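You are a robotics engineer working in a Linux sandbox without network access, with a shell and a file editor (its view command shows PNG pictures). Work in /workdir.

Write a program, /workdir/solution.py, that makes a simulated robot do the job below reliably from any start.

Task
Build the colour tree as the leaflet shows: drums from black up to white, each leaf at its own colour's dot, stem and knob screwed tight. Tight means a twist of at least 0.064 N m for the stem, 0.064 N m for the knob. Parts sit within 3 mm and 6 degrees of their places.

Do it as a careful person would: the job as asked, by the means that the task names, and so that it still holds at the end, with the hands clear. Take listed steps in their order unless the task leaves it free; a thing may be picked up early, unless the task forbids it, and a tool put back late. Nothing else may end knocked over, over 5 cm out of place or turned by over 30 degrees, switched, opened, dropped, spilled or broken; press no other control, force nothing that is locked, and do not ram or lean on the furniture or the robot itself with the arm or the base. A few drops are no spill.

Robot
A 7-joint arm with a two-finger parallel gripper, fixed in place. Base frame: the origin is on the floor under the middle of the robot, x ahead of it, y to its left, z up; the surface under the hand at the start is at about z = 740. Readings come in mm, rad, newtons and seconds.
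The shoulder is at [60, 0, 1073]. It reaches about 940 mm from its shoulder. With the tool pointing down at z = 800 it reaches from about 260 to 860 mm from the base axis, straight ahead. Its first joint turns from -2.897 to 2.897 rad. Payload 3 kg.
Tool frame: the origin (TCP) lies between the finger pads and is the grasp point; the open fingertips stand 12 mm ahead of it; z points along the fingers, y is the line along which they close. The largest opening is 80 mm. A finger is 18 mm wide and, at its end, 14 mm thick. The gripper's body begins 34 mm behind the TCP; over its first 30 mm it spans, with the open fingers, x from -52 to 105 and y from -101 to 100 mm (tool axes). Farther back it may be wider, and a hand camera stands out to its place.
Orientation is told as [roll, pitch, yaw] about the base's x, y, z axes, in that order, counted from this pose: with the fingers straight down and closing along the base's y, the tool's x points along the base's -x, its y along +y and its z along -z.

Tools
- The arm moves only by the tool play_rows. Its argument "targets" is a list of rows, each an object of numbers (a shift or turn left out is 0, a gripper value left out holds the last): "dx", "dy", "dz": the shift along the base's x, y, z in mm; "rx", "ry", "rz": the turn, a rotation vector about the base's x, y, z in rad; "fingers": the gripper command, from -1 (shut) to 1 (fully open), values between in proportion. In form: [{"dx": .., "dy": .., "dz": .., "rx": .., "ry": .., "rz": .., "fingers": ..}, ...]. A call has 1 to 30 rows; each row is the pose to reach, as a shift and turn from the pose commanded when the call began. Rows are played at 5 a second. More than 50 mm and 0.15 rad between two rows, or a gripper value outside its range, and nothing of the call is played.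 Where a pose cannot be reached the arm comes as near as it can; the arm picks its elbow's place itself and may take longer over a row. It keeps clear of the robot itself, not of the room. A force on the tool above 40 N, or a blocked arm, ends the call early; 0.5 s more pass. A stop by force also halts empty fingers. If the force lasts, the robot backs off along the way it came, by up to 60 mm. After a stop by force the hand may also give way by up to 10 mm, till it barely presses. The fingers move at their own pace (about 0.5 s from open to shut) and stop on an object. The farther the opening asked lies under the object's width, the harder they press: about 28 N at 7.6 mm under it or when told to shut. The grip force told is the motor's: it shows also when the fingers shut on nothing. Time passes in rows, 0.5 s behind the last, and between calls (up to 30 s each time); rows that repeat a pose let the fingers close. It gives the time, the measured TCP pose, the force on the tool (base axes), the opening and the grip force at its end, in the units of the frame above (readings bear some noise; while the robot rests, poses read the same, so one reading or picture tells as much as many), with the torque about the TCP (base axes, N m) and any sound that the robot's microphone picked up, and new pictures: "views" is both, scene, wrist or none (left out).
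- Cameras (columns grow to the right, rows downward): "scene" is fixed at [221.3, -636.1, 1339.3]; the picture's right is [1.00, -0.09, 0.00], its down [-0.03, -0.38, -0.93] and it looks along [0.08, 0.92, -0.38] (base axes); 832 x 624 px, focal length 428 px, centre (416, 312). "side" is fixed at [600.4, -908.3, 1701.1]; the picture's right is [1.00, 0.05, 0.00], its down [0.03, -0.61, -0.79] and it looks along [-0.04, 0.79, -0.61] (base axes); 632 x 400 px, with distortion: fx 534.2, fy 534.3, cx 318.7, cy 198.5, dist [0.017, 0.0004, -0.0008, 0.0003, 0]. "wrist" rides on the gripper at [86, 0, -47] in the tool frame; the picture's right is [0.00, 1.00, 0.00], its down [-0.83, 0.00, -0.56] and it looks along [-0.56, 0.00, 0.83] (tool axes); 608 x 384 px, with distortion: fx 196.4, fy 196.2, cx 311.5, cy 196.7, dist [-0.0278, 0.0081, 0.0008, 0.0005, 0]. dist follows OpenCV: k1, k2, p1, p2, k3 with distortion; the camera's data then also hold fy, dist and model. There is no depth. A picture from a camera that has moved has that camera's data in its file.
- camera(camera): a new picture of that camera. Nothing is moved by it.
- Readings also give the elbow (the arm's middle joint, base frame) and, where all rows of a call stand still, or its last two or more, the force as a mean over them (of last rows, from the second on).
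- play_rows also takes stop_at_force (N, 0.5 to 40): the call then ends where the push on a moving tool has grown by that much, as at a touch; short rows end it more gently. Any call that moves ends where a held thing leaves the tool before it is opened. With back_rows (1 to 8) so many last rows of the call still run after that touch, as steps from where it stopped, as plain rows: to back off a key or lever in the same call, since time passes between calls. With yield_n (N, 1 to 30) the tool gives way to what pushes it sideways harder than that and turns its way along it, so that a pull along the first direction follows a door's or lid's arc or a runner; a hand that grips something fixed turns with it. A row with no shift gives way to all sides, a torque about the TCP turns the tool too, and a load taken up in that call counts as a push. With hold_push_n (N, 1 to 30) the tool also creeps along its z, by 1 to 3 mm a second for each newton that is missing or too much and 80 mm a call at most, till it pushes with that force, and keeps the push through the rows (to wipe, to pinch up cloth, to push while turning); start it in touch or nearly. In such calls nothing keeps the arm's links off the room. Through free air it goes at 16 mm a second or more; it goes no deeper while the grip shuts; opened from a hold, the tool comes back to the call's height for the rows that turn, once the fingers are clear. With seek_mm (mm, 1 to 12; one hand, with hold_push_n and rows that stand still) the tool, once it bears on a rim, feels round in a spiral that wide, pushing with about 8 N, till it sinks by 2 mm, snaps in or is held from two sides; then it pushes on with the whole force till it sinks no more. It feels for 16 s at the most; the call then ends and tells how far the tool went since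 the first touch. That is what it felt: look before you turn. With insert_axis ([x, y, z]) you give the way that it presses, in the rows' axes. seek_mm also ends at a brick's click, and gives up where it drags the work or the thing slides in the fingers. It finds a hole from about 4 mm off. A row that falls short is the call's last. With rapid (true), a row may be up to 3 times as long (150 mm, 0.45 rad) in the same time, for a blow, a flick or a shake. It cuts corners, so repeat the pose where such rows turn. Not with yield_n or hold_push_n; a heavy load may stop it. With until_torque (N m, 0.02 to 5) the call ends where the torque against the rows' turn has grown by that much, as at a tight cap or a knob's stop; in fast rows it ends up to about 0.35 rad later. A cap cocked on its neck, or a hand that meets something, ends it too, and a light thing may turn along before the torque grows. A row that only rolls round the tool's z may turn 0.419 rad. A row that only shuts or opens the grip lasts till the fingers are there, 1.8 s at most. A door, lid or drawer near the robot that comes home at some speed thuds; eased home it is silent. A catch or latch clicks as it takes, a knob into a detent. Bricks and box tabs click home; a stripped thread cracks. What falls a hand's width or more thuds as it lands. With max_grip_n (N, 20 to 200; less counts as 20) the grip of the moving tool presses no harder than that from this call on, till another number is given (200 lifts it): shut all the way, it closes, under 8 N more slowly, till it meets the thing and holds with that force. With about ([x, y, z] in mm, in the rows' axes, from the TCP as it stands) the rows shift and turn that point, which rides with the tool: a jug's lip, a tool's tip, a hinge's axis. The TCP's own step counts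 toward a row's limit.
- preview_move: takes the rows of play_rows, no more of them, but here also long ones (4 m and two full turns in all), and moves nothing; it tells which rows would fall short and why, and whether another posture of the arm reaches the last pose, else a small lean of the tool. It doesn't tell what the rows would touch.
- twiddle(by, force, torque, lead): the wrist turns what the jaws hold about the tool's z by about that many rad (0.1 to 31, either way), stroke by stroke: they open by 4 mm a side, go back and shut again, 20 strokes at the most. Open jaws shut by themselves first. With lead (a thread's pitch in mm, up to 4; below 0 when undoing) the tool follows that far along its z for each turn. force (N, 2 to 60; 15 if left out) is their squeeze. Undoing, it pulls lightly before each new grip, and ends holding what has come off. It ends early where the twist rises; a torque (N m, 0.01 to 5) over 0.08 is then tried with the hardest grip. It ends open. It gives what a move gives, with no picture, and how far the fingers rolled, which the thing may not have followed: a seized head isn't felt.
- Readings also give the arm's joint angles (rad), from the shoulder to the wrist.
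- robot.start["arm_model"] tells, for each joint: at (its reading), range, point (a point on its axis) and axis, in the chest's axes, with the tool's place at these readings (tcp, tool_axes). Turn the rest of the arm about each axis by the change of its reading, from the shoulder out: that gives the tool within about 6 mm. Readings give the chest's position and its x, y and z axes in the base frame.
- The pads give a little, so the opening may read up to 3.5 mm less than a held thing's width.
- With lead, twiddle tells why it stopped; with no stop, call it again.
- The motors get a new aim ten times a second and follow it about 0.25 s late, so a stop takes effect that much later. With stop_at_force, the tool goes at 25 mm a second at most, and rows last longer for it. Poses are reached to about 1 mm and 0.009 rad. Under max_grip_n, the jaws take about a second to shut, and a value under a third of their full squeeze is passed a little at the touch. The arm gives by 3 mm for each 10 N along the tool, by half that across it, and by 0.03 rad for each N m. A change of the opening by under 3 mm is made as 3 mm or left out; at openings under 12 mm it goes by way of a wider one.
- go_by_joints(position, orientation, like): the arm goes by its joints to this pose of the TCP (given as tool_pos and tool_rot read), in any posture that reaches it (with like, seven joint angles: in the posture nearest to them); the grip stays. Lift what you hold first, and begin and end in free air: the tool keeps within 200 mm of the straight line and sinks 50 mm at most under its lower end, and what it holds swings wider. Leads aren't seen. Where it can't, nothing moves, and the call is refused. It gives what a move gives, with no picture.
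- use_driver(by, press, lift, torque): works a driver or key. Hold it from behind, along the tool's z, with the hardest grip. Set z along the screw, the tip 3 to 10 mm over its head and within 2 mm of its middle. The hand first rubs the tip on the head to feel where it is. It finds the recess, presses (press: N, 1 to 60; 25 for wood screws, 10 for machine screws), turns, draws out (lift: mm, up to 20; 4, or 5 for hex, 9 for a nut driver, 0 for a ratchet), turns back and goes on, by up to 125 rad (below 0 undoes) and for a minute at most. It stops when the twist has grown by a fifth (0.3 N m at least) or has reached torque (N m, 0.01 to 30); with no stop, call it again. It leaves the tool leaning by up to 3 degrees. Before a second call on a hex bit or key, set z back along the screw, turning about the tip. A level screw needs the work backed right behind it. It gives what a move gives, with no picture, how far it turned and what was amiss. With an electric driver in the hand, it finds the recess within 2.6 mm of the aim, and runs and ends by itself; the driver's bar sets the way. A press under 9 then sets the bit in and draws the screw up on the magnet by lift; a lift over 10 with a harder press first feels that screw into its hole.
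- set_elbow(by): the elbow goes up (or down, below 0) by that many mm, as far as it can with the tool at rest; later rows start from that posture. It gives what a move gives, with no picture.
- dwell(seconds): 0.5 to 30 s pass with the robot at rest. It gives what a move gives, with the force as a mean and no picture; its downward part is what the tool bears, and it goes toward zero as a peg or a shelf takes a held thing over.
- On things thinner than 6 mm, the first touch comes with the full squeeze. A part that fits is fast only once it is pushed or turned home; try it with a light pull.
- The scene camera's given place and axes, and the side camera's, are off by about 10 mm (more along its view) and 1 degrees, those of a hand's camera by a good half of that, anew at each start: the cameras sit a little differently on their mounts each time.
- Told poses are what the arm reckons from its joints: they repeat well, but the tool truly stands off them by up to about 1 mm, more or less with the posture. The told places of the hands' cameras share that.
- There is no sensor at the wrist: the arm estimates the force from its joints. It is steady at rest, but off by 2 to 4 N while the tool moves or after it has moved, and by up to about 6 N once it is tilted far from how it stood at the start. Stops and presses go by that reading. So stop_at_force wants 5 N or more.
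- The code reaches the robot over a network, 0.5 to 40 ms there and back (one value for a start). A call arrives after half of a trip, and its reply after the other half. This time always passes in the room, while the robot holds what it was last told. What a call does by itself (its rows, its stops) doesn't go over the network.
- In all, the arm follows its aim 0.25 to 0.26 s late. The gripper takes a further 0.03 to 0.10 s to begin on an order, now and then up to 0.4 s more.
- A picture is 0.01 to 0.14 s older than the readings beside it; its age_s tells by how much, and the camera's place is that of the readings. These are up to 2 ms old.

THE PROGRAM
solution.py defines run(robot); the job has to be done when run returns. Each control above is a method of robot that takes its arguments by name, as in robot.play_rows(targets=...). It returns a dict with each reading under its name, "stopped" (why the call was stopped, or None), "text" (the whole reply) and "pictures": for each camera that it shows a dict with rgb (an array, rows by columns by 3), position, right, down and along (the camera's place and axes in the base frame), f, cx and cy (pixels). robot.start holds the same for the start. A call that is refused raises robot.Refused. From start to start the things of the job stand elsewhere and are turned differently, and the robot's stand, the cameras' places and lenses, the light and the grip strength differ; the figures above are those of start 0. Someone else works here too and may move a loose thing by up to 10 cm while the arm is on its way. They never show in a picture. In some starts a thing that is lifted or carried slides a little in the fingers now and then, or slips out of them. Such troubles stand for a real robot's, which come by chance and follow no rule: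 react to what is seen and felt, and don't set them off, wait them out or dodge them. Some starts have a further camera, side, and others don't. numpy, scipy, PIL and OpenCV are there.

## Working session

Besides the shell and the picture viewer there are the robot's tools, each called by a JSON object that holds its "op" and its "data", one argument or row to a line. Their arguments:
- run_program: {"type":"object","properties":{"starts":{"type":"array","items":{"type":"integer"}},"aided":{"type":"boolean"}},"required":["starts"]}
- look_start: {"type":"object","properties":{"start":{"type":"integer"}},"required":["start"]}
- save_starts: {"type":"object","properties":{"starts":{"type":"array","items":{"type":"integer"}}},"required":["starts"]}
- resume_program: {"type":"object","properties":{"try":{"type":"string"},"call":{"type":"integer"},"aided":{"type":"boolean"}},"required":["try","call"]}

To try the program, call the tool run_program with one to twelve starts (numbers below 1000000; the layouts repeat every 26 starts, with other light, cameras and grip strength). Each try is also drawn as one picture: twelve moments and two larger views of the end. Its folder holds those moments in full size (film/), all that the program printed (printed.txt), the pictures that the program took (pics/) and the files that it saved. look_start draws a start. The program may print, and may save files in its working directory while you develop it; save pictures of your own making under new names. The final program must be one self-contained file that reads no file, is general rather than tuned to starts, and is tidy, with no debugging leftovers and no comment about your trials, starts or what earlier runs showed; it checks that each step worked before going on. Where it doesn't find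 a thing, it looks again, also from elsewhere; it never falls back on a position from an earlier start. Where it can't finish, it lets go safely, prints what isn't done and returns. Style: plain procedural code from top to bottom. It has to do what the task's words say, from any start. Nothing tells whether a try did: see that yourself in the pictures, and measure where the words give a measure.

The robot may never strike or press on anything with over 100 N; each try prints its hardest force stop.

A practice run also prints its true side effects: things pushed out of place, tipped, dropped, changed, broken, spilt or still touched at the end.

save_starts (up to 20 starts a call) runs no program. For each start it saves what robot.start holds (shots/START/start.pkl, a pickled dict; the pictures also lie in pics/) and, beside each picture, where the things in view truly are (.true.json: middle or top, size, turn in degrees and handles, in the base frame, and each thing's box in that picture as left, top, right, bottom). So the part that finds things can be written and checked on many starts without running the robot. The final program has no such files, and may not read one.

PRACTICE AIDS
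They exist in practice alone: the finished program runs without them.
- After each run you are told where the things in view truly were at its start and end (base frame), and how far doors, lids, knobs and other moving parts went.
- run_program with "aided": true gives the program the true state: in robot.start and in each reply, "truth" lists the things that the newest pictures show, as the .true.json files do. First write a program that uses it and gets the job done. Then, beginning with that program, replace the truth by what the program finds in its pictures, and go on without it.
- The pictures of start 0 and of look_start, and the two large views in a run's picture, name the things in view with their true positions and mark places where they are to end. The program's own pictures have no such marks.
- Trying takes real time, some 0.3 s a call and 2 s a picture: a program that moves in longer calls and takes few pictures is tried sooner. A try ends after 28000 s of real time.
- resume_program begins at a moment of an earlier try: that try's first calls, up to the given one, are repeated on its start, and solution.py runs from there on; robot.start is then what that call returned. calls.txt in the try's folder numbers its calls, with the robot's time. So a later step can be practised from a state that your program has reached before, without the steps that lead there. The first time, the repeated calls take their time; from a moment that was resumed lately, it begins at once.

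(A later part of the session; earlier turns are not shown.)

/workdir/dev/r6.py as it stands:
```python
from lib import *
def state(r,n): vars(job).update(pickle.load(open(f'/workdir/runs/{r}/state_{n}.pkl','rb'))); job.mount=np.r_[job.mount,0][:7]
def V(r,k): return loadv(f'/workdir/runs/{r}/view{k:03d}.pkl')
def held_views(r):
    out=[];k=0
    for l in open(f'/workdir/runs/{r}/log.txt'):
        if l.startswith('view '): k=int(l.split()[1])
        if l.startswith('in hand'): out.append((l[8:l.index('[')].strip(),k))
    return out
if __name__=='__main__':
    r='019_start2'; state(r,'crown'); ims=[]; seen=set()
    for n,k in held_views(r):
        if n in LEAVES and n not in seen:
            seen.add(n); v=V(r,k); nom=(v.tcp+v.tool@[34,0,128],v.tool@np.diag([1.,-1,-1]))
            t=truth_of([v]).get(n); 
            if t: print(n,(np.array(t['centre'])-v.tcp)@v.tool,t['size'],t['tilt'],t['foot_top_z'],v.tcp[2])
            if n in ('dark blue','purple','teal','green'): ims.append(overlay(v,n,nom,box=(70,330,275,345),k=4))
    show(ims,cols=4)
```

```bash
cd /workdir && cat src/50_leaves.py src/60_room.py
```

```text
# ---------------------------------------------------------------- seeing the leaves
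# A standing leaf is (x, y, angle): its straight edge and the way its stepped edge faces.

def hue_and_saturation(rgb):
    """Of colours as they would look in a light where the table has its usual colour."""
    balanced = (np.asarray(rgb) * np.array([150, 118, 82]) / job.table_colour / 255).astype(np.float32)
    hsv = cv2.cvtColor(balanced.reshape(1, -1, 3), cv2.COLOR_RGB2HSV).reshape(balanced.shape)
    return np.radians(hsv[..., 0]), hsv[..., 1] * np.clip(hsv[..., 2] / 0.12, 0, 1)


def likeness(name, hue, saturation):
    """How much colours look like the leaf of that name, from 0 to 1."""
    to_others = np.array([wrap(other - job.hues[name]) for key, other in job.hues.items() if key != name])
    off = wrap(hue - job.hues[name])
    gap = np.where(off > 0, to_others[to_others > 0].min(), -to_others[to_others < 0].max())
    least = 0.15 + 0.42 * np.exp(-(wrap(hue - np.radians(30)) / np.radians(25)) ** 2)
    return np.exp(-(off / (0.5 * gap)) ** 4) * np.clip((saturation - least) / 0.15, 0, 1)


def colour_volume(views, points, names):
    """For each name, the share of the views in which each point has that leaf's colour."""
    total, count = np.zeros((len(names),) + points.shape[:-1], np.float32), 0.0
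    for view in views:
        distance = np.linalg.norm(points - view.place, axis=-1)
        seen = in_sight(view, points) * np.minimum(1, (300 / distance) ** 2)
        hue, saturation = hue_and_saturation(colours_at(view, points))
        total += [likeness(name, hue, saturation) * seen for name in names]
        count = count + seen
    return total / (count + 0.2 * len(views))


def match_leaf(views, name, middle, floor=RACK_FLOOR):
    """The standing leaf near middle that best explains the views' colours: (score, leaf)."""
    step, widths = 2.0, np.array(LEAVES[name][:1] + LEAVES[name][:4]) * CELL
    depths = np.array([1, 12, 36, 60, 84])
    weights = np.array([4.0, 1.0, 1.0, 0.7, 0.4])
    grid = level_grid(at_height(middle, floor + LEAF_HEIGHT), 90, step)
    volume = colour_volume(views, grid - depths[:, None, None, None] * UP, [name])[0]
    offsets = level_grid(np.zeros(3), 60, step)
    best = (-1.0, None)
    for angle in np.arange(120) * np.pi / 60:
        along, across = offsets @ heading(angle) + 40, offsets @ heading(angle + np.pi / 2)
        score = 0
        for layer, width, weight in zip(volume, widths, weights):
            on = np.exp(-(across / 2) ** 2) * np.clip(np.minimum(along, width - along) / 2 + 0.5, 0, 1)
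            near = (np.abs(across) < 9) & (along > -14) & (along < width + 14)
            kernel = on / on.sum() - 0.7 * near / near.sum()
            score = score + weight * cv2.filter2D(layer, -1, kernel.astype(np.float32), borderType=cv2.BORDER_CONSTANT)
        peak = np.unravel_index(score.argmax(), score.shape)
        if score[peak] > best[0]:
            best = (score[peak], np.array([*(grid[peak] - 40 * heading(angle))[:2], angle]))
    return best[0] / weights.sum(), best[1]


def slots_apart(leaf, other):
    """How many slots of one rack other stands to the left of leaf, or None if they don't share one."""
    shift = at_height(other, 0) - at_height(leaf, 0)
    along, across = shift @ heading(leaf[2]), shift @ heading(leaf[2] + np.pi / 2)
    count = int(round(across / RACK_PITCH))
    parallel = abs(wrap(other[2] - leaf[2])) < 0.14 and abs(along) < 7 + 0.07 * abs(across)
    return count if parallel and abs(across - count * RACK_PITCH) < 5 and abs(count) < 5 else None


def rack_slot(rack, number):
    """The pose of a leaf in that slot of a rack, which is given as the pose of its slot 0."""
    return np.array([*(rack[:2] + number * RACK_PITCH * heading(rack[2] + np.pi / 2)[:2]), rack[2]])


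def top_edge(leaf, name, top=RACK_FLOOR + LEAF_HEIGHT):
    return at_height(leaf, top) + np.arange(4, LEAVES[name][0] * CELL - 3, 2.0)[:, None] * heading(leaf[2])


def find_leaves(views, names):
    """Where the named leaves stand. Clear ones give the racks, whose other slots are then tried."""
    grid = level_grid(at_height(job.base, RACK_FLOOR + LEAF_HEIGHT), 560, 4.0)
    volumes = colour_volume(views, grid - np.array([2, 30])[:, None, None, None] * UP, names).mean(1)
    loose = {}
    for name, volume in zip(names, volumes):
        volume = blurred(volume, 3) - 0.7 * blurred(volume, 9)
        peaks = (volume == cv2.dilate(volume, np.ones((25, 25)))) & (volume >= 0.6 * volume.max())
        likely = grid[peaks][np.argsort(-volume[peaks])[:2]]
        loose[name] = max((match_leaf(views, name, p) for p in likely), key=lambda match: match[0])
    found, free = {}, []
    for seed in sorted(loose, key=lambda name: -loose[name][0]):
        if seed in found:
            continue
        numbers = {name: slots_apart(loose[seed][1], loose[name][1]) for name in loose if name not in found}
        numbers = {name: k for name, k in numbers.items() if k or name == seed}
        if len(numbers) < 2:
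            continue

        def misfit(rack):
            errors = np.array([rack_slot(rack, k) - loose[name][1] for name, k in numbers.items()])
            return np.r_[errors[:, :2].ravel(), 50 * wrap(errors[:, 2])]

        rack = least_squares(misfit, loose[seed][1]).x
        found.update({name: rack_slot(rack, k) for name, k in numbers.items()})
        free += [rack_slot(rack, k) for k in range(max(numbers.values()) - 4, min(numbers.values()) + 5)
                 if k not in numbers.values()]
    for name in [name for name in names if name not in found]:
        options = free + [loose[name][1]]
        scores = [colour_volume(views, top_edge(leaf, name) - UP, [name]).mean() for leaf in options]
        scores[-1] *= 0.4 if free else 1
        trace('leaf', name, np.array(scores))
        if max(scores) > 0.04:
            found[name] = options[int(np.argmax(scores))]
    return found


# A leaf's full pose is (corner, axes): the outer lower corner of its foot, and as columns the
# ways toward its stepped edge, through its thickness and toward its top.

def leaf_pose(leaf, floor, tilt=0.0):
    """The full pose of a leaf that stands on floor, leaning outward by tilt."""
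    along, across = heading(leaf[2]), heading(leaf[2] + np.pi / 2)
    return at_height(leaf, floor) + FOOT_LENGTH * along, turned(across * tilt) @ np.array([along, across, UP]).T


def leaf_boxes(name):
    """The rows and the foot of a leaf as (left, bottom, right, top), counted from its corner."""
    rows = [(-FOOT_LENGTH, LEAF_HEIGHT - ROW * (k + 1), cells * CELL - FOOT_LENGTH, LEAF_HEIGHT - ROW * k)
            for k, cells in enumerate(LEAVES[name])]
    return np.array(rows + [(-FOOT_LENGTH, 0, 0, LEAF_HEIGHT - 5 * ROW)])


def bearing(eye, points):
    """The angle from straight down toward the straight edge, at which eye sees points of a leaf."""
    return np.arctan2(eye[0] - points[..., 0], eye[2] - points[..., -1])


def pierce(name, eye, bearings):
    """The points at which sight lines in a leaf's plane enter it and leave it."""
    ways = -np.stack([np.sin(bearings), np.zeros_like(bearings), np.cos(bearings)], -1)
    t = (leaf_boxes(name).reshape(-1, 2, 2) - eye[::2]) / (ways[:, None, None, ::2] + 1e-9)
    enter, leave = t.min(2).max(2), t.max(2).min(2)
    hit = enter <= leave
    enter, leave = np.where(hit, enter, 400).min(1), np.where(hit, leave, 0).max(1)
    return [eye * [1, 0, 1] + ways * depth[:, None] for depth in (enter, leave)]


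def leaf_corners(name, eye):
    """The corners of a leaf that eye sees, by rising bearing."""
    boxes = leaf_boxes(name)
    corners = np.unique(np.concatenate([boxes[:1, [0, 3]], boxes[:, [2, 1]], boxes[:, [2, 3]]]), axis=0)
    corners = corners[np.argsort(bearing(eye, corners))]
    met = [pierce(name, eye, bearing(eye, corners) + off)[0][:, ::2] for off in (-0.002, 0.002)]
    return corners[np.min([np.linalg.norm(m - corners, axis=1) for m in met], 0) < 4]


def fit_leaf_sideways(view, name, pose, reach):
    """Corrects a standing leaf's pose across its plane, from the sides of the strip that it makes edge-on."""
    corner, axes = pose
    eye = (camera_pose(view)[0] - corner) @ axes
    ends = bearing(eye, leaf_corners(name, eye)[[0, -1]])
    near, far = pierce(name, eye, np.linspace(ends[0] + 0.015, ends[1] - 0.03, 70))
    used = (np.linalg.norm(near - eye, axis=1) < 300) & (near[:, 2] > 25)
    near, far = near[used], far[used]
    nearer = np.linalg.norm(near - eye, axis=1) / np.linalg.norm(far - eye, axis=1)
    ticks = np.arange(-2 * reach - 6, 2 * reach + 6, 0.2)
    edges = edge_strength(view, corner + near @ axes.T, np.tile(axes[:, 1], (len(near), 1)), ticks)
    offsets, turns = np.meshgrid(np.arange(-reach, reach, 0.15), np.arange(-reach, reach, 0.15))
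    middle = offsets[..., None] + turns[..., None] * (near[:, 0] + 34) / 51
    rows = np.broadcast_to(np.arange(len(near)), middle.shape)
    score = 0
    for side in (-1, 1):
        edge = middle + side * LEAF_HALF
        edge = side * np.maximum(side * edge, side * (eye[1] + (edge - eye[1]) * nearer))
        score = score + map_coordinates(edges, [rows, (edge - ticks[0]) / 0.2], order=1).mean(2) / 2
    peak = np.unravel_index(score.argmax(), score.shape)
    offset, turn = offsets[peak], turns[peak]
    return (corner + axes[:, 1] * (offset + turn * 34 / 51), axes @ turned([0, 0, turn / 51])), score[peak]


def fit_leaf_lengthwise(view, name, pose, reach):
    """Corrects a standing leaf's pose along its plane, from its corners and from the rack's sides."""
    corner, axes = pose
    eye = (camera_pose(view)[0] - corner) @ axes
    corners = leaf_corners(name, eye)
    ends = bearing(eye, corners[[0, -1]])
    bearings = np.arange(ends[0] - 0.2, ends[1] + 0.2, 0.001)
    near = pierce(name, eye, np.clip(bearings, ends[0] + 0.002, ends[1] - 0.002))[0]
    depth = np.minimum(np.linalg.norm((near - eye)[:, ::2], axis=1), 250)
    points = eye * [1, 0, 1] - depth[:, None] * np.stack([np.sin(bearings), 0 * bearings, np.cos(bearings)], -1)
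    points = corner + points @ axes.T
    line, left, right = (np.mean([colours_at(view, points + y * axes[:, 1]) for y in offsets], 0)
                         for offsets in ((-0.9, 0, 0.9), (-6, -5), (5, 6)))
    slope = np.linalg.norm(gaussian_filter1d(line, 3, axis=0, order=1), axis=1) * 5
    edges = slope / (slope + 0.1 * np.linalg.norm(gaussian_filter1d(line, 8, axis=0), axis=1) + 3)
    edges *= project(view, points)[:, 1] < view.rgb.shape[0] - 40
    strip = np.minimum(np.linalg.norm(line - left, axis=1), np.linalg.norm(line - right, axis=1))
    strip = strip / (strip + 0.1 * np.linalg.norm(line, axis=1) + 1e-3)
    clues = [0.5 * edges] * len(corners)
    for end, inward in ((0, 1), (-1, -1)):
        inside = inward * (bearings - ends[end])
        own = np.median(line[(inside > 0.04) & (inside < 0.12)], 0)
        alike = np.exp(-np.sum((tint(line) - tint(own)) ** 2, axis=1) / 0.13 ** 2)
        alike = gaussian_filter1d(alike * np.minimum(1, 2.2 * line.sum(1) / (own.sum() + 1)) + strip, 8)
        clues[end] = edges * (0.3 + 2 * np.clip(np.roll(alike, -16 * inward) - np.roll(alike, 16 * inward), 0, 1))
    shifts = np.arange(-reach, reach, 0.2)
    rims = np.array([(x, y, RACK_TOP - RACK_FLOOR) for x in (-FOOT_LENGTH - 8.5, 8) for y in (-22, -15, 15, 22)])
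    rack = edge_strength(view, corner + rims @ axes.T, np.tile(axes[:, 0], (8, 1)), shifts).mean(0)
    score = 3 * gaussian_filter1d(rack, 5)
    for point, clue in zip(corners, clues):
        score += (point[1] > 25) * np.interp(bearing(eye, point + np.outer(shifts, [1, 0])), bearings, clue)
    return corner + axes[:, 0] * shifts[score.argmax()], axes


def fit_leaf(view, name, pose):
    """A standing leaf's pose from an edge-on view, and how clearly its sides show."""
    pose, _ = fit_leaf_sideways(view, name, pose, 7.0)
    return fit_leaf_sideways(view, name, fit_leaf_lengthwise(view, name, pose, 9.0), 2.0)


def colour_name(view, name, pose, names):
    """Which of the named leaves the top edge of a leaf at that pose looks most like."""
    spots = [(x - FOOT_LENGTH, 0, LEAF_HEIGHT) for x in np.arange(6, LEAVES[name][0] * CELL - 4, 2.0)]
    hue, saturation = hue_and_saturation(np.median(colours_at(view, pose[0] + spots @ pose[1].T), 0))
    return min(names, key=lambda key: abs(wrap(job.hues[key] - hue))) if saturation > 0.2 else None


# ---------------------------------------------------------------- what stands where

def place_of(name):
    """Where a leaf belongs in the base."""
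    angle = job.base[2] + DOT_ANGLES[list(DOTS).index(name)]
    return np.array([*(job.base[:2] + SLOT_START * heading(angle)[:2]), angle])


def grip_point(leaf, z=LEAF_GRIP):
    return at_height(leaf, z) + GRIP_OUT * heading(leaf[2])


def rack_of(name):
    """The names of the leaves that came in the same rack, with their slots counted from this one."""
    numbers = {other: slots_apart(job.home[name], job.home[other]) for other in job.home}
    return {other: number for other, number in numbers.items() if number is not None}


def obstacles(but=()):
    """Points on the upper rims of all that stands on the table, but the named things."""
    ring = heading(np.arange(12) * np.pi / 6)
    points = [at_height(job.base, BASE_TOP) + (BASE_RADIUS + 3) * heading(np.arange(60) * np.pi / 30),
              job.walls + 30 * UP]
    for name, foot in job.parts.items():
        if name not in but and (name not in job.done or name == 'stem'):
            points += [foot + radius * ring + height * UP for radius, height in SHAPES[KINDS[name]]]
    if 'stem' not in but:
        points.append([at_height(job.base if 'stem' in job.done else job.parts['stem'], STEM_TIP)])
    if DRUMS[0] in job.done and 'stem' not in but:
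        points.append(at_height(job.base, STACK_TOP) + 20 * ring)
    for name, slot in job.slots.items():
        if name not in but:
            points += [at_height(rack_slot(slot, side), RACK_TOP) + np.linspace(-6, 74, 7)[:, None] * heading(slot[2])
                       for side in (-0.5, 0, 0.5)]
        if name in job.done or name not in but:
            corner, axes = leaf_pose(place_of(name), SLOT_FLOOR) if name in job.done else leaf_pose(slot, RACK_FLOOR)
            points += [corner + np.array([(x, 0, top) for x in np.arange(right, left - 1, -CELL)]) @ axes.T
                       for left, _, right, top in leaf_boxes(name)[:4]]
    return np.concatenate(points)


def clearance(p, attitude, opening, points):
    """The least gap between the hand, on its way down to that pose, and the table or the points."""
    balls = [(0, side * (opening / 2 + out), z, radius) for side in (-1, 1)
             for out, z, radius in ((7, 3, 10), (11, -14, 13))]
    balls += [(0, y, z, 28) for y in range(-76, 77, 19) for z in (-59, -90)]
    balls += [(88, 0, -52, 22), (55, 0, -72, 14), (-34, 0, -56, 18), (0, 0, -135, 52), (0, 0, -200, 70)]
    balls = np.array(balls, float)
    middles = p + balls[:, :3] @ tool_axes(np.asarray(attitude, float)).T
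    between = middles[:, None] - points
    between[..., 2] = np.maximum(between[..., 2], 0)
    gaps = np.linalg.norm(between, axis=2).min(1) - balls[:, 3]
    return min(gaps[:4].min() + 8, gaps[4:].min(), (middles[4:, 2] - balls[4:, 3]).min() - TABLE)


def roomiest_attitude(p, opening, but, pitches, blocked=()):
    """The attitude in which the hand reaches p with most room round it, upright if that will do."""
    points = obstacles(but)
    points = points[np.linalg.norm((points - p)[:, :2], axis=1) < 260]
    points = np.concatenate([points, np.zeros((1, 3))])
    options = [(azimuth(p) + turn, pitch, 0) for pitch in pitches for turn in np.arange(-11, 13) * np.pi / 12]

    def merit(attitude):
        spare = min(spare_reach(p, attitude), spare_reach(at_height(p, CLEAR), attitude))
        return (min(clearance(p, attitude, opening, points), 18) + 3 * min(spare - SPARE, 0)
                - 12 * abs(attitude[1]) - 3 * (attitude[1] != 0) - abs(wrap(attitude[0] - azimuth(p) - 0.4))
                - 25 * sum(abs(wrap(attitude[0] - other[0])) < 0.2 for other in blocked))

    attitude = max(options, key=merit)
    trace('attitude', np.array(attitude), clearance(p, attitude, opening, points), spare_reach(p, attitude))
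    return within_wrist_range(attitude, p)


def take_stock(views=()):
    """Looks over the table and notes where the parts that are still needed stand."""
    views = list(views) + survey()
    names = [name for name in KINDS if name not in job.done]
    job.parts.update(find_round_parts(views, names))
    names = [name for name in LEAVES if name not in job.done]
    leaves = find_leaves(views, names) if names else {}
    job.home = {**leaves, **job.home}
    for name, leaf in leaves.items():
        job.slots.update({other: rack_slot(leaf, number) for other, number in rack_of(name).items()})
    job.slots.update(leaves)
    job.views, job.walls = views, large_things(views)
    trace('stock', job.parts, job.slots)
```

```bash
cd /workdir && cat src/70_rounds.py src/80_planting.py src/90_main.py
```

```text
# ---------------------------------------------------------------- handling the round parts

def holding(width):
    return max(width - 4, 1) < job.opening < width + 3.5


def sight_round(name, view, reach):
    """Corrects a round part's place from a close view; tells whether it is there."""
    foot, score = fit_round([view], job.parts[name], KINDS[name], reach)
    foot, score = fit_round([view], foot, KINDS[name], 2.4)
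    trace('sight', name, foot, foot - job.parts[name], score)
    if score > 0.14:
        job.parts[name] = foot
    return score > 0.14


def pick_round(name):
    """Takes a round part off the table; job.held is then its foot in the tool's frame."""
    height, width = GRIPS[KINDS[name]]
    pitches, blocked = [0.0] if name == 'stem' else np.arange(-9, 10) * 0.09, []
    for _ in range(5):
        if name not in job.parts:
            take_stock()
            continue
        attitude = roomiest_attitude(job.parts[name] + height * UP, width + 11, [name], pitches, blocked)
        view = look_from(at_height(job.parts[name], CLEAR), attitude, clear=CLEAR, opening=80)
        there = sight_round(name, view, 9.0)
        if there:
            above = job.parts[name] + (height + 36) * UP
            move(above, attitude, step=30, rest=2, opening=width + 22, picture=True)
            there = sight_round(name, snapshot(), 4.0)
        if not there:
            take_stock()
            continue
        grip = job.parts[name] + (height + 4 * abs(attitude[1])) * UP
        move(grip + 26 * UP, attitude, opening=width + 11)
        if move(grip, attitude, step=5, rest=2, stop_at_force=8):
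            blocked.append(attitude)
            continue
        set_fingers(0)
        job.held, job.taken = (job.parts[name] - job.tcp) @ job.tool * [1, 0, 1], (job.tcp, attitude)
        trace('held', name, job.held, job.opening)
        if not holding(width):
            let_go(width + 22)
            take_stock()
            continue
        move(job.tcp + 25 * UP, attitude, step=8)
        move(at_height(job.tcp, HIGH - 40 if name == 'stem' else CLEAR), attitude)
        if job.opening > 1:
            return
        take_stock()
    raise Stuck(f'the {name} could not be picked up')


def check_base(view):
    """Makes sure of the base's pose, and looks for it anew if it isn't where it was."""
    if update_base(view):
        return True
    score, base = search_base(view, job.base, 150, job.base[2])
    if score > 1.2:
        job.base, base = base, job.base
        if update_base(view):
            return True
        job.base = base
    return False


def over_middle(z, attitude, x=0.0, y=0.0, tilt=0.0):
    """The tool's pose that has the held part's foot at height z, so far off the base's middle."""
    along, across = heading(attitude[0]), heading(attitude[0] + np.pi / 2)
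    tool = turned(-tilt * along) @ tool_axes(attitude)
    return at_height(job.base, z) + x * along + y * across - tool @ job.held, tool


def foot_in_hand():
    return job.tcp + job.tool @ job.held


def sight_held_round(name, view):
    """Measures how far along the finger pads the foot of a round part lies."""
    foot = view.tcp + view.tool @ job.held
    if name == 'stem':
        seen, score = fit_stem_end(view, foot)
    else:
        seen, score = fit_round([view], fit_round([view], foot, KINDS[name], 6.0)[0], KINDS[name], 1.6)
    trace('in hand', name, (seen - view.tcp) @ view.tool, job.held, score)
    back = np.cross(view.tool[:, 1], -UP)
    shift = (seen - foot) @ back
    if KINDS[name] in ('drum', 'crown'):  # with their sides hidden they look a little too far off
        shift += 1.3 - np.clip((shift + 1.3) / 2, -1, 1)
    if score > 0.1:
        job.held = job.held + shift * back @ view.tool


def thread_on(name, rim, through, bottom):
    """Lowers the held part onto the base's axis from above rim, to bottom at most.

    The part first touches rim off its middle, which tells whether it has slid in the fingers.
    It is on once its foot gets below the height through. Where it bears on an edge before that,
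    it is tilted and swept across till its low side catches, and then righted.
    """
    width, way = GRIPS[KINDS[name]][1], 1 if name == 'stem' else -1
    attitude = roomiest_attitude(over_middle(bottom, job.attitude)[0], width + 12, [name, 'stem'], [job.taken[1][1]])
    if travel(over_middle(rim + 22, attitude)[0], attitude, max(job.tcp[2], CLEAR + 10)):
        return False
    for x in (0, 0, 1.5, -1.5, 3, -3):
        go(over_middle(rim + 20, attitude), step=10, rest=2, picture=True)
        if not holding(width):
            return False
        view = snapshot()
        check_base(view)
        go(over_middle(rim + 16, attitude, 0, 10), step=10)
        if go(over_middle(rim - 6, attitude, 0, 10), step=4, stop_at_force=6) and holding(width):
            trace('slid', name, foot_in_hand()[2] - rim)
            job.held = job.held + (rim - foot_in_hand()[2]) * UP @ job.tool
        go(over_middle(rim + 4, attitude, 0, 10), step=5)
        sight_held_round(name, view)
        go(over_middle(rim + 4, attitude, x), step=5, rest=1)
        for sweep in range(3):
            go(over_middle(bottom, attitude, x), step=3, stop_at_force=6)
            z = foot_in_hand()[2]
            trace('felt', name, x, z, job.reply['ft_force'], bool(job.reply['stopped']))
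            if z < through or not holding(width):
                return holding(width)
            if sweep < 2:
                play([over_middle(z + up, attitude, x, way * y, tilt) for y, up, tilt in SWEEP])
    return False


def let_go(opening):
    set_fingers(opening)
    move(job.tcp + 20 * UP, step=10)
    move(at_height(job.tcp, max(CLEAR, job.tcp[2])))


def screw_tight(name):
    """Turns the held part till it bears the tightening twist."""
    for _ in range(5):
        note(job.robot.twiddle(by=31, force=20, torque=TWIST, lead=1.0))
        brief('twiddle')
        if 'rose to the torque' in job.reply['text']:
            return True
    raise Stuck(f'the {name} turns without getting tight')


def set_down_nearer(name):
    """Stands the held part on the freest spot near the robot."""
    spots = level_grid(at_height(job.base, TABLE), 300, 10.0).reshape(-1, 3)
    spots = spots[np.abs(np.linalg.norm((spots - SHOULDER)[:, :2], axis=1) - 560) < 150]
    gaps = np.linalg.norm((spots[:, None] - obstacles([name]))[..., :2], axis=2).min(1)
    gaps[np.linalg.norm(spots - at_height(job.base, TABLE), axis=1) < BASE_RADIUS] = 0
    gaps[covered(job.views, spots) > 0.4] = 0
    spot = spots[np.argmax(np.minimum(gaps, 110) - 0.05 * np.linalg.norm(spots - job.parts[name], axis=1))]
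    attitude = roomiest_attitude(spot - job.tool @ job.held, 50, [name], [job.taken[1][1]])
    p = spot - tool_axes(attitude) @ job.held
    travel(p + 15 * UP, attitude, CLEAR)
    move(p - 4 * UP, attitude, step=3, stop_at_force=6)
    job.parts[name] = at_height(job.tcp + job.tool @ job.held, TABLE)
    let_go(job.opening + 20)


def fit_stem(name):
    pick_round('stem')
    job.held[2] -= 8
    return thread_on('stem', BASE_TOP, BASE_TOP - 5, BASE_TOP - 12) and screw_tight('stem')


def fit_drum(name):
    pick_round(name)
    return thread_on(name, STEM_TIP, STEM_SHOULDER - 8, STEM_TIP - 48)


def fit_crown(name):
    pick_round('crown')
    return thread_on('crown', STEM_TIP, STACK_TOP + 4, STACK_TOP - 3)


def fit_knob(name):
    pick_round('knob')
    if job.taken[1][1]:
        set_down_nearer('knob')
        pick_round('knob')
    return thread_on('knob', STEM_TIP, STEM_TIP - 2, STEM_SHOULDER) and screw_tight('knob')


# ---------------------------------------------------------------- handling the leaves

def facing(leaf):
    """The attitude in which the camera looks at a leaf's stepped edge."""
    return within_wrist_range((leaf[2] + np.pi, 0, 0), grip_point(leaf))


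def sight_leaf(name):
    """Corrects a leaf's place from above it; tells whether it is there."""
    for _ in range(3):
        leaf = job.slots[name]
        view = look_from(grip_point(leaf, LEAF_GRIP + 51), facing(leaf), clear=CLEAR, opening=30)
        pose, sides = fit_leaf(view, name, leaf_pose(leaf, RACK_FLOOR))
        seen = np.array([*(pose[0] - FOOT_LENGTH * pose[1][:, 0])[:2], np.arctan2(pose[1][1, 0], pose[1][0, 0])])
        trace('leaf', name, seen, seen - leaf, sides, colour_name(view, name, pose, LEAVES))
        if sides < 0.3 or colour_name(view, name, pose, rack_of(name)) != name:
            return False
        job.slots[name] = seen
        if apart(seen, leaf) < 4 and abs(wrap(seen[2] - leaf[2])) < 0.04:
            return True
    return False


def grip_leaf(name):
    """Shuts the fingers on a leaf in its rack; job.held is then its pose in the tool's frame."""
    if not sight_leaf(name):
        return False
    leaf = job.slots[name]
    move(grip_point(leaf, LEAF_GRIP + 32), facing(leaf), opening=17)
    if not move(grip_point(leaf), facing(leaf), step=5, rest=2, stop_at_force=8):
        set_fingers(0)
        corner, axes = leaf_pose(leaf, RACK_FLOOR)
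        job.held = ((corner - job.tcp) @ job.tool * [1, 0, 1], np.diag([1.0, -1.0, -1.0]))
        job.taken = job.tcp, job.attitude
        if holding(2 * LEAF_HALF):
            return True
    let_go(17)
    return False


def rack_paths(start, plans, pivots):
    """Poses of a gripped leaf's middle as it turns its rack about pivots and drives it, by turns."""
    poses = [np.tile(start, (len(plans), 1))]
    for stage in range(3):
        turn, share, drive = plans[:, 3 * stage:3 * stage + 3].T
        x, y, angle = poses[-1].T
        pivot = pivots * np.clip(share, 0, 1)
        for t in (0.25, 0.5, 0.75, 1):
            new = angle + t * turn
            poses.append(np.stack([x + pivot * (np.sin(new) - np.sin(angle)),
                                   y + pivot * (np.cos(angle) - np.cos(new)), new], 1))
        x, y, angle = poses[-1].T
        poses += [np.stack([x - t * drive * np.sin(angle), y + t * drive * np.cos(angle), angle], 1)
                  for t in (1 / 3, 2 / 3, 1)]
    return np.stack(poses, 1)


def plan_steering(handle):
    """A way to slide a rack by one of its leaves, so that all in it are in reach, near its home."""
    rack = rack_of(handle)
    middle = RACK_PITCH * (min(rack.values()) + max(rack.values())) / 2
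    start, home = ([*grip_point(leaf)[:2], leaf[2]] for leaf in (job.slots[handle], job.home[handle]))
    left = RACK_PITCH * np.array([number for name, number in rack.items() if name not in job.done])
    points = obstacles(rack)
    points = points[(np.linalg.norm(points[:, :2] - start[:2], axis=1) < 300) & (points[:, 2] < STACK_TOP - 30)]
    weights = np.where(points[:, 2] < BASE_TOP - 1, 1.0, 6.0)

    def cost(plans):
        paths = rack_paths(start, plans, middle)
        places, along, across = paths * [1, 1, 0], heading(paths[..., 2]), heading(paths[..., 2] + np.pi / 2)
        centres = places + middle * across
        gaps = np.maximum(np.abs(along @ points.T - np.sum(centres * along, 2)[..., None]) - 44,
                          np.abs(across @ points.T - np.sum(centres * across, 2)[..., None]) - 96)
        contact = (np.maximum(5 - gaps, 0) * weights).max(2)
        reach = np.linalg.norm((places - SHOULDER)[..., :2], axis=2).max(1)
        ends = np.linalg.norm((places[:, -1:] + left[:, None] * across[:, -1:] - SHOULDER)[..., :2], axis=2).max(1)
        away = np.linalg.norm(centres[:, -1] - at_height(home, 0) - middle * heading(home[2] + np.pi / 2), axis=1)
        length = np.linalg.norm(np.diff(paths, axis=1) * [1, 1, 95], axis=2).sum(1)
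        return (contact.max(1) + contact.mean(1) + 5 * np.maximum(reach - 790, 0) + 5 * np.maximum(ends - 776, 0)
                + 0.3 * np.hypot(away, 95 * wrap(paths[:, -1, 2] - home[2])) + 0.04 * length)

    chance = np.random.default_rng(0)
    spread = np.tile([0.5, 0.6, 50], 3)
    plans = np.tile([0, 0.5, 0], 3) + chance.normal(size=(1500, 9)) * spread
    for _ in range(25):
        best = plans[np.argsort(cost(plans))[:40]]
        spread = spread * 0.85
        plans = np.concatenate([best, np.repeat(best, 10, 0) + chance.normal(size=(400, 9)) * spread * 0.5])
    trace('plan', handle, best[0], cost(best[:1]))
    return rack_paths(start, best[:1], middle)[0]


def steer_rack(handle):
    """Slides a rack over the table by one of its leaves."""
    if not grip_leaf(handle):
        return False
    z, yaw, angle = job.aim[0][2], facing(job.slots[handle])[0], job.slots[handle][2]
    for x, y, new in plan_steering(handle)[1:]:
        if move(np.array([x, y, z]), (yaw + new - angle, 0, 0), step=6, swing=0.05, stop_at_force=15):
            break
    angle = job.attitude[0] + np.pi
    leaf = np.array([*(job.tcp - GRIP_OUT * heading(angle))[:2], angle])
    job.slots.update({name: rack_slot(leaf, number) for name, number in rack_of(handle).items()})
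    let_go(17)
    return True


def pick_leaf(name):
    """Draws a leaf out of its rack. A rack out of reach is first slid nearer, and later back."""
    def spare(other):
        return spare_reach(grip_point(job.slots[other]), facing(job.slots[other]))

    returned = False
    for _ in range(6):
        if name not in job.slots:
            take_stock()
            continue
        mates = [other for other in rack_of(name) if other not in job.done]
        astray = apart(job.slots[name], job.home[name]) > 20 or abs(wrap(job.slots[name][2] - job.home[name][2])) > 0.2
        if spare(name) < SPARE:
            going = steer_rack(max(mates, key=spare))
        elif mates == [name] and astray and not returned:
            going = returned = steer_rack(name)
        else:
            going = grip_leaf(name)
            if going:
                move(job.aim[0] + 28 * UP, step=8)
                move(drawn_in(job.tcp + 120 * UP, job.attitude), step=20)
                if job.opening > 1:
                    return
        if not going:
            take_stock()
    raise Stuck(f'the {name} leaf could not be picked up')


def leaf_in_hand():
    return job.tcp + job.tool @ job.held[0], job.tool @ job.held[1]


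def over_slot(name, height, outward=0.0, sideways=0.0, tilt=0.0):
    """The tool's pose that has the held leaf's corner so far from the outer end of its slot's mouth."""
    corner, axes = leaf_pose(place_of(name), BASE_TOP + height, tilt)
    tool = axes @ job.held[1].T
    return corner + outward * heading(place_of(name)[2]) + sideways * axes[:, 1] - tool @ job.held[0], tool


def corner_depth():
    return BASE_TOP - leaf_in_hand()[0][2]


def steepest_tilt(name):
    """How far the held leaf can be tilted outward over its slot within the arm's reach."""
    for tilt in (0.15, 0.12):
        p, tool = over_slot(name, 5, 5, 0, tilt)
        if spare_reach(p, attitude_of(tool)) > 15:
            return tilt
    return 0.09


def feel_corner(name):
    """Touches the base beside the slot with the held leaf's corner, in case it has slid in the fingers."""
    tilt = steepest_tilt(name)
    if go(over_slot(name, 70, 12, 8), step=30) or go(over_slot(name, 24, 5, 8, tilt), step=15, swing=0.05):
        return False
    if not go(over_slot(name, -8, 5, 8, tilt), step=4, stop_at_force=6) or not holding(2 * LEAF_HALF):
        return False
    trace('slid', name, -corner_depth())
    job.held = (job.held[0] + corner_depth() * UP @ job.tool, job.held[1])
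    return not go(over_slot(name, 4, 5, 8, tilt), step=4)


def slip_into_slot(name, sweep, inset):
    """Sweeps the tilted leaf's corner across its slot till it drops in, then rights the leaf and seats it."""
    tilt = steepest_tilt(name)
    go(over_slot(name, 3, -inset, 0, tilt), step=4, rest=1)
    zigzag = zip(np.linspace(0.5, -2.5, 13), np.sin(np.arange(13) * np.pi / 4) * sweep)
    play([over_slot(name, height, -inset, side, tilt) for height, side in zigzag])
    play([over_slot(name, height, -inset, 0, tilt) for height in (-3.5, -4.5, -5.5, -6.5)], stop_at_force=6)
    trace('probe', name, corner_depth(), job.reply['ft_force'])
    if corner_depth() < 4.5:
        return False
    play([over_slot(name, -6, 1.2, 0, t) for t in np.r_[tilt, np.linspace(tilt, 0, 8)]]
         + [over_slot(name, height, 0.5) for height in (-8, -10, -12, -14, -16, -17)], stop_at_force=8)
    trace('seat', name, corner_depth(), job.reply['ft_force'], job.attitude[1:])
    return corner_depth() > 12 and holding(2 * LEAF_HALF)


def fit_leaf_in_base(name):
    pick_leaf(name)
    for sweep, inset in ((2, 1.8), (2.5, 1.8), (3, 4), (3.5, 0)):
        p, tool = over_slot(name, 175, 12, 8)
        attitude = attitude_of(tool)
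        if travel(drawn_in(p, attitude), attitude, p[2], picture=True) or not holding(2 * LEAF_HALF):
            return False
        check_base(snapshot())
        if feel_corner(name) and slip_into_slot(name, sweep, inset):
            return True
        move(job.tcp + 18 * UP, step=5)
        if not holding(2 * LEAF_HALF):
            return False
        go(over_slot(name, 50, 10), step=15, swing=0.05)
    return False


# ---------------------------------------------------------------- the job

def put_back():
    """Takes a part that is still held back to where it came from, and lets go when it stands there."""
    if job.reply['grip_force'] > 5 and job.opening > 1:
        p, attitude = job.taken
        travel(p + 35 * UP, attitude, HIGH - 30)
        move(p - 2 * UP, attitude, step=3, stop_at_force=6)
        let_go(job.opening + 12)


def install(name):
    fit = {'stem': fit_stem, 'crown': fit_crown, 'knob': fit_knob}.get(name, fit_drum if name in DRUMS else fit_leaf_in_base)
    trace('=====', name, job.reply['time_s']); job.now = name; dump_state('state_%s.pkl' % name)
    for _ in range(3):
        if fit(name):
            let_go(job.opening + 10)
            job.done.append(name)
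            return
        put_back()
        take_stock()
    raise Stuck(f'the {name} could not be fitted')


def run(robot):
    job.robot, job.mount = robot, np.zeros(7)
    job.parts, job.slots, job.home, job.done = {}, {}, {}, []
    note(robot.start)
    steps = ['stem', *DRUMS, *LEAVES, 'crown', 'knob']
    try:
        take_stock(find_base())
        for name in steps:
            install(name)
            if name in ('orange', 'knob'):
                for turn in (-0.6, 0.9):
                    look_at(at_height(job.base, 840), 240, (azimuth(job.base) + turn, 0.3, 0), clear=CLEAR, opening=80)
    except (Stuck, robot.Refused) as trouble:
        print(f'Stopped: {trouble}.')
        put_back()
    move(at_height(job.tcp, max(HIGH, job.tcp[2])))
    left = [name for name in steps if name not in job.done]
    print('Not done: ' + ', '.join(left) if left else 'The colour tree is built.')
```

```bash
cd /workdir && cat dev/dbg.py dev/x30.py dev/lib.py dev/r10.py dev/ed.py dev/mkstate.py sm.sh lg.sh dev/m1.py dev/t2.py
```

```text
import pickle as _pk
np.set_printoptions(suppress=True, linewidth=200)
_log=open('log.txt','w')
def trace(*a):
    _log.write(' '.join(str(np.round(x,3) if isinstance(x,(np.ndarray,float,np.floating)) else x) for x in a)+'\n'); _log.flush()
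_n=[0]
def keep(view):
    _n[0]+=1
    d=dict(vars(view)); d['rgb']=view.rgb.astype(np.uint8); d['truth']=job.reply.get('truth'); d['mount']=job.mount; d['base']=getattr(job,'base',None)
    _pk.dump(d,open('view%03d.pkl'%_n[0],'wb')); trace('view',_n[0])
    for t in d['truth'] or []:
        if t['name'].replace(' colour leaf','').replace(' disc','')==getattr(job,'now',None):
            q=(np.array(t['centre'])-view.tcp)@view.tool
            if 'leaf' in t['name']: q=q+[68-t['size'][0]/2,0,66.5]
            trace('true',job.now,t['centre'],np.round(q,1),'tilt',t['tilt'],'yaw',t['yaw'],t['foot_top_z'])
def dump_state(name='state.pkl'):
    _pk.dump({k:v for k,v in vars(job).items() if k not in ('robot','reply')},open(name,'wb'))
def load_state(path,robot):
    vars(job).update(_pk.load(open(path,'rb'))); job.robot=robot; note(robot.start)
def brief(tag):
    t=[l for l in job.reply['text'].split('\n') if not l.startswith(('chest','elbow','joint','pictures','tool_rot'))]
    trace(tag,'|','; '.join(t))

def over(name,h,lat=0,rad=0):
    a=job.base[2]+DOT_ANGLES[list(DOTS).index(name)]
    p=at_height(job.base,BASE_TOP+128+h)+(SLOT_START+34+rad)*heading(a)+lat*heading(a+np.pi/2)
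    return p,within_wrist_range((a+np.pi,0,0),p)
def foot(name,x=0):
    p,a=over(name,0); F=np.array([heading(a[0]+np.pi),heading(a[0]-np.pi/2),UP])
    return F@(job.tcp+job.tool@[x,0,128]-(p-128*UP))
def tr(name):
    for t in job.reply.get('truth') or []:
        if t['name'].startswith(name): return t
def say(tag,name='light blue'):
    snapshot(); t=tr(name); print(tag, t and (t['centre'],t['tilt'],t['yaw'],t['foot_top_z']), 'open',job.opening,'tcp',job.tcp,'att',job.attitude.round(3))
def run(robot):
    job.robot, job.mount = robot, np.zeros(7)
    job.parts, job.slots, job.home, job.done = {}, {}, {}, []
    note(robot.start)
    take_stock(find_base())
    dump_state('state_a.pkl')
    pick_leaf('light blue')
    P=np.array([470.,-90,TABLE+118]); A=np.array([0.,0,0])
    for roll in (0,0.012,-0.012,0.022,-0.022,0.032,0.05):
        a=A+[0,0,roll]
        travel(P+15*UP,a,1040 if roll==0 else 880)
        move(P-3*UP,a,step=3,stop_at_force=6)
        z=job.tcp[2]; move(job.tcp+1.0*UP,a,rest=1)
        set_fingers(30); note(robot.dwell(seconds=1.5),job.aim)
        say('roll %.3f z %.1f'%(roll,z))
        set_fingers(0)
        if not holding(4): break
        move(job.tcp+12*UP)
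    set_fingers(80); move(at_height(job.tcp,960)); say('end')
    note(robot.camera(camera='scene'),job.aim)
import sys, glob, pickle, json, os, time
sys.path.insert(0,'/workdir/dev')
import numpy as np
from PIL import Image
from geo import sheet, truth
np.set_printoptions(suppress=True,precision=3,linewidth=200)
def trace(*a): print(*[np.round(x,3) if isinstance(x,(np.ndarray,float,np.floating)) else x for x in a])
for _f in sorted(glob.glob('/workdir/src/[0-9]*.py')): exec(compile(open(_f).read(),_f,'exec'))
job.mount=np.zeros(7)
def save(im,path='/workdir/v/a.png',g=1.0,k=1):
    im=np.clip(np.asarray(im,float),0,255); im=(255*(im/255)**g).astype(np.uint8)
    if k!=1: im=cv2.resize(im,None,fx=k,fy=k,interpolation=cv2.INTER_CUBIC)
    Image.fromarray(im).save(path)
def loadv(f):
    d=pickle.load(open(f,'rb')); d['rgb']=d['rgb'].astype(np.float32); return SimpleNamespace(**d)
def loadrun(r):
    vs=[loadv(f) for f in sorted(glob.glob(f'/workdir/runs/{r}/view*.pkl'))]
    m=[v for v in vs if v.base is not None]
    if m: job.mount=np.r_[m[0].mount,0][:7]; job.base=m[0].base
    return vs
def show(vs,out='/workdir/v/a.png',cols=3,scale=1): sheet([(v.rgb if hasattr(v,'rgb') else v).clip(0,255).astype(np.uint8) for v in vs],out,cols,scale)
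def table_colour(vs):
    ring=at_height(job.base,TABLE)+135*heading(np.arange(90)*np.pi/45)
    job.table_colour=np.median(np.concatenate([colours_at(v,ring)[in_sight(v,ring)] for v in vs[1:6]]),0)
def truth_of(vs):
    T={}
    for v in vs:
        for t in v.truth or []: T[t['name'].replace(' colour leaf','')]=t
    return T
R10=sorted(r for r in os.listdir('/workdir/runs') if r[:3]=='010')
def setup(r):
    vs=loadrun(r); table_colour(vs)
    dots=np.median([colours_at(v,dot_places(job.base)) for v in vs[:5]],0)
    job.hues=dict(zip(DOTS,hue_and_saturation(dots)[0])); return vs
def true_leaf(t):
    a=np.radians(t['yaw']); return np.array([*(np.array(t['centre'])-heading(a)*t['size'][0]/2)[:2],a])
def overlay(v,name,pose,box=(100,384,230,390),k=3):
    im=cv2.resize((255*(v.rgb/255)**0.7).astype(np.uint8),None,fx=k,fy=k,interpolation=cv2.INTER_CUBIC)
    eye=(camera_pose(v)[0]-pose[0])@pose[1]
    for x,z in leaf_corners(name,eye):
        for y in (-1,1):
            a,b=((project(v,pose[0]+np.array([[x,2*y,z],[x,4*y,z]])@pose[1].T)+0.5)*k-0.5)
            cv2.line(im,tuple((a*16).astype(int)),tuple((b*16).astype(int)),(255,255,255),1,cv2.LINE_AA,4)
    return im[box[0]*k:box[1]*k,box[2]*k:box[3]*k]
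from r7 import *
def views_of(r,part):
    out=[];on=False
    for l in open(f'/workdir/runs/{r}/log.txt'):
        if l.startswith('====='): on=l.startswith('===== '+part)
        if on and l.startswith('view '): out.append(int(l.split()[1]))
    return out
def nominal(v): return (v.tcp+v.tool@[34,0,128],v.tool@np.diag([1.,-1,-1]))
if __name__=='__main__':
    ims=[]
    r='020_start4'; state(r,'mid grey drum'); v=V(r,views_of(r,'mid')[0]); f=np.array([225,350,740.]); ims.append(crop(v,f+12*UP,60,4,SHAPES['drum'],f))
    r='020_start3'; state(r,'pale grey drum'); v=V(r,views_of(r,'pale')[2]); ims.append(crop(v,at_height(job.base,DOT_Z),120,2))
    n,p=dots_in(v,job.base); print((p-dot_places(job.base)[n])[:,:2].round(2).T)
    for r,n in (('020_start5','green'),('020_start10','red')):
        state(r,n)
        for k in views_of(r,n)[2:4]:
            v=V(r,k); ims.append(overlay(v,n,nominal(v),box=(85,325,192,432),k=2))
    show(ims,cols=3)
def sub(f,a,b,cnt=1):
    f='/workdir/'+f; s=open(f).read(); assert a in s,(f,a); open(f,'w').write(s.replace(a,b) if cnt==0 else s.replace(a,b,cnt))
def redef(f,name,text):
    """replace top-level function name by text ('' deletes)"""
    import re
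    f='/workdir/'+f; s=open(f).read(); m=re.search(r'^def %s\(.*?(?=^\S|\Z)'%name,s,re.S|re.M); assert m,(f,name)
    open(f,'w').write(s[:m.start()]+(text.strip('\n')+'\n\n\n' if text else '')+s[m.end():])
import sys,pickle
d=pickle.load(open(sys.argv[1],'rb'))
if len(sys.argv)<3: d.pop('views',None)
open('/workdir/dev/st.py','w').write('STATE=%r\n'%pickle.dumps(d))
#!/bin/bash
# sm.sh NNN : short summary of a batch
for r in runs/$1_*; do echo "$r: $(tail -n 3 $r/printed.txt | tr '\n' ' ' | cut -c1-200)"; python3 - $r <<'P'
import sys,re,numpy as np
L=open(sys.argv[1]+'/log.txt').read().split('\n'); out=[]; now=''; c={}
for l in L:
    if l.startswith('====='): now=l[6:].rsplit(' ',1)[0]; c={}
    for k,lim in (('felt',1),('probe',1),('stock',0),('plan',0),('short',0),('twiddle',3)):
        if l.startswith(k) and now:
            c[k]=c.get(k,0)+1
            if c[k]>lim: out.append(f'{now}:{k}')
    if l.startswith('slid') and abs(float(l.split()[-1]))>1.6: out.append(f'{now}:slid{float(l.split()[-1]):.1f}')
    if 'left the tool' in l: out.append(f'{now}:LOST@'+re.findall(r'\[([^\]]*)\]',l)[0])
from itertools import groupby
print('   ',', '.join(k+(f'x{n}' if (n:=len(list(g)))>1 else '') for k,g in groupby(out)))
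P
done
#!/bin/bash
# lg.sh RUN PART [all] : the log of one part
if [ -z "$3" ]; then F="^play\|^view\|^lengthwise\|^candidate\|^stock\|^attitude\|^elbow"; else F="^lengthwise\|^candidate\|^stock"; fi
awk -v p="===== $2" 'index($0,"=====")==1{on=(index($0,p)==1)} on' runs/$1/log.txt | grep -v "$F" | cut -c1-210
from r10 import *
import lib
lib.trace=lambda *a:None
def mosaic(vs,grid):
    tot=np.zeros(grid.shape); w=1e-6
    for v in vs:
        ray=v.place-grid; s=(ray[...,2]/np.linalg.norm(ray,axis=-1))**12*in_sight(v,grid)
        tot+=colours_at(v,grid)*s[...,None]; w=w+s
    return tot/w[...,None]
ims=[]
for r,k0 in (('025_start21',52),('025_start19',61),('025_start57',7)):
    vs=setup(r); sv=vs[k0-1:k0+8]
    g=level_grid(np.array([550,250,TABLE]),600,2.)
    im=mosaic(sv,g); c=covered(sv,g)
    for x in range(0,1200,200): im[:,int((x+50)/2)]=255
    for y in range(-200,900,200): im[int((y+350)/2)]=255
    ims+= [im[::-1]]; ims+=[np.repeat(255*c[::-1,:,None],3,2)]
show([ims[i] for i in (0,2,4,1,3,5)],cols=3,scale=0.85)
from lib import *
r,n=sys.argv[1:3]; last=None
for f in sorted(glob.glob(f'/workdir/runs/{r}/view*.pkl')):
    v=loadv(f)
    for t in v.truth or []:
        if t['name'].startswith(n):
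            s=(t['centre'],t['tilt'],t['yaw'])
            if last is None or np.abs(np.r_[s[0],s[1]]-np.r_[last[0],last[1]]).max()>2: print(f[-11:],s)
            last=s
```

```bash
cd /workdir && for b in 021 022 023 024 025; do ./sm.sh $b 2>/dev/null | paste - - | grep -E "LOST|slid" | sed 's/runs\///; s/The colour tree is built/OK/' | cut -c1-330; done; ls runs | wc -l; cat dev/r7.py | head -30
```

```text
021_start12: FAILED green 537.0 	    black drum:felt, dark grey drum:felt, mid grey drum:felt, pale grey drum:felt, white drum:felt, green:LOST@286.9 575.2 902.3, green:probex3
021_start7: the purple leaf could not be picked up FAILED purple 938.8 	    pale grey drum:felt, green:plan, dark blue:plan, dark blue:probe, purple:LOST@762.2 266.9 960.7, purple:stockx5
022_start1: FAILED dark blue 670.6 	    black drum:felt, dark grey drum:LOST@415.1 412.8 783. , dark grey drum:stock, pale grey drum:felt, dark blue:plan
022_start11: done 	    stem:felt, black drum:felt, dark grey drum:feltx4, mid grey drum:feltx2, pale grey drum:felt, white drum:feltx6, light blue:slid6.3, teal:slid6.4, green:slid3.7, lime:slid6.6, purple:slid2.2, yellow:slid5.3, orange:slid2.2, crown:feltx2, knob:felt
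022_start12: done 	    stem:felt, black drum:felt, dark grey drum:feltx4, mid grey drum:felt, pale grey drum:felt, white drum:felt, lime:slid4.5, purple:slid3.1
022_start8: done 	    black drum:felt, pale grey drum:felt, light blue:slid4.5, teal:plan, teal:slid3.0, lime:slid8.9, pink:slid2.5, pink:probe, red:plan
023_start1: FAILED green 648.2 	    stem:felt, mid grey drum:stock, light blue:slid5.2, teal:slid2.2, green:slid7.5, green:probe
023_start13: done 	    pink:LOST@271.2 698.3 902. , pink:slid6.5, crown:felt
023_start15: the orange leaf could not be picked up FAILED orange 1051.8 	    light blue:slid7.4, light blue:probe, dark blue:plan, dark blue:slid6.9, orange:stockx5
023_start17:   File "solution.py", line 643, in colour_volume     total += [likeness(name, hue, saturation) * seen for name in names] ValueError: operands could not be broadcast together with shapes (0,2,281,281) 	    mid grey drum:felt, white drum:felt, teal:plan, pink:slid2.7, red:plan, crown:LOST@688.8 -33.5 955.5
023_start6: done 	    stem:feltx4, dark grey drum:LOST@253.2 421.6 926.4, dark grey drum:stock, light blue:slid4.9, dark blue:plan, lime:probe, yellow:slid4.1, yellow:slid6.2, yellow:probe, red:plan, knob:felt
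024_start0: OK. 	    green:LOST@415.2 595.6 902.2, green:slid9.4, dark blue:plan, dark blue:slid4.0, purple:slid3.8, pink:slid5.6, knob:slid1.7
024_start1: OK. 	    teal:LOST@787.8 117.3 902.3, green:slid-1.8, green:slid2.1, green:probe, dark blue:plan, pink:slid2.2, red:LOST@744.9 138.4 901.8
024_start14: OK. 	    black drum:stock, yellow:slid-3.8, yellow:probex5, yellow:stock, yellow:probe, red:probe, red:slid1.7, red:probe
024_start17: Stopped: the black drum could not be picked up. Not done: black drum, dark grey drum, mid grey drum, pale grey drum, white drum, light blue, teal, green, dark blue, lime, purple, yellow, pink, red, or	    black drum:LOST@593.1 169.2 965.4, black drum:stockx6
024_start19: Stopped: the dark blue leaf could not be picked up. Not done: dark blue, lime, purple, yellow, pink, red, orange, crown, knob 	    pale grey drum:stock, teal:plan, dark blue:LOST@613.2 354.4 916.1, dark blue:stockx7
024_start25: OK. 	    black drum:felt, pale grey drum:feltx12, green:slid-2.9, green:slid3.4, green:probe, dark blue:slid5.6
024_start29: OK. 	    green:slid-3.2, green:slid3.4, green:probe, dark blue:slid6.7, red:slid-1.9, red:slid2.0, red:probe, crown:slid6.4, knob:slid4.2
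024_start30: Stopped: the dark blue leaf could not be picked up. Not done: dark blue, lime, purple, yellow, pink, red, orange, crown, knob 	    light blue:slid7.0, light blue:probe, dark blue:LOST@ 652.2  190.  1036.4, dark blue:stockx7
024_start7: OK. 	    stem:felt, mid grey drum:slid15.4, light blue:slid3.3, green:plan, dark blue:plan, purple:slid4.2, red:plan
025_start17: OK. 	    mid grey drum:felt, teal:plan, green:slid17.4, red:plan
025_start19: Stopped: the purple leaf could not be picked up. Not done: purple, yellow, pink, red, orange, crown, knob 	    mid grey drum:stock, teal:plan, purple:LOST@747.8 197.8 958.5, purple:stockx5
025_start21: Stopped: the red leaf could not be picked up. Not done: red, orange, crown, knob 	    pale grey drum:felt, red:LOST@705.2 237.  978.5, red:stockx5
025_start29: OK. 	    crown:LOST@ 781.3 -124.5  954.1, crown:stock
025_start30: OK. 	    pale grey drum:stock, dark blue:slid15.1, crown:felt
025_start60: Stopped: the teal leaf could not be picked up. Not done: teal, green, dark blue, lime, purple, yellow, pink, red, orange, crown, knob 	    black drum:LOST@730.6  68.  925.5, black drum:stock, black drum:LOST@723.  154.6 964.5, black drum:stock, white drum:felt, teal:stockx6
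025_start62: OK. 	    light blue:slid25.9, crown:LOST@859.   30.3 783.4, crown:stock
025_start63: OK. 	    white drum:LOST@272.2 420.1 953.8, white drum:stock, purple:LOST@733.4 203.5 891.8
025_start68: OK. 	    stem:felt, black drum:felt, dark grey drum:felt, pale grey drum:LOST@481.3  80.6 947.6, pale grey drum:stock, white drum:felt
79
from r6 import *
r='019_start2'; state(r,'knob')
ims=[]
def crop(v,p,half=60,k=4,rings=None,foot=None):
    uv=project(v,p); im=cv2.resize((255*(v.rgb/255)**0.6).astype(np.uint8),None,fx=k,fy=k,interpolation=cv2.INTER_CUBIC)
    if rings is not None:
        for q in (project(v,outline(v,foot,rings,heading(np.arange(20)*np.pi/10)))+0.5)*k-0.5: cv2.circle(im,tuple(q.round().astype(int)),1,(0,255,0),-1)
    im=cv2.copyMakeBorder(im,half*k,half*k,half*k,half*k,cv2.BORDER_CONSTANT)
    u,w=(uv*k).astype(int); return im[w:w+2*half*k,u:u+2*half*k]
if __name__=='__main__':
    f=np.array([651.6,-60.2,740])
    for k in (94,95): ims.append(crop(V(r,k),f+10*UP,rings=SHAPES['knob'],foot=f))
    v=V(r,96); f=v.tcp+v.tool@[3.2,-1.3,16.2]; ims.append(crop(v,f+10*UP,rings=SHAPES['knob'],foot=f))
    v=V(r,92); f=np.array([801.5,-125.6,740]); ims.append(crop(v,f,80,3,rings=SHAPES['crown'],foot=f))
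    v=V(r,93); f=v.tcp+v.tool@[0.4,0,18.1]; ims.append(crop(v,f,120,2,rings=SHAPES['crown'],foot=f))
    v=V(r,103); ims.append(crop(v,at_height(job.base,900),60,4))
    show(ims,cols=3)
```

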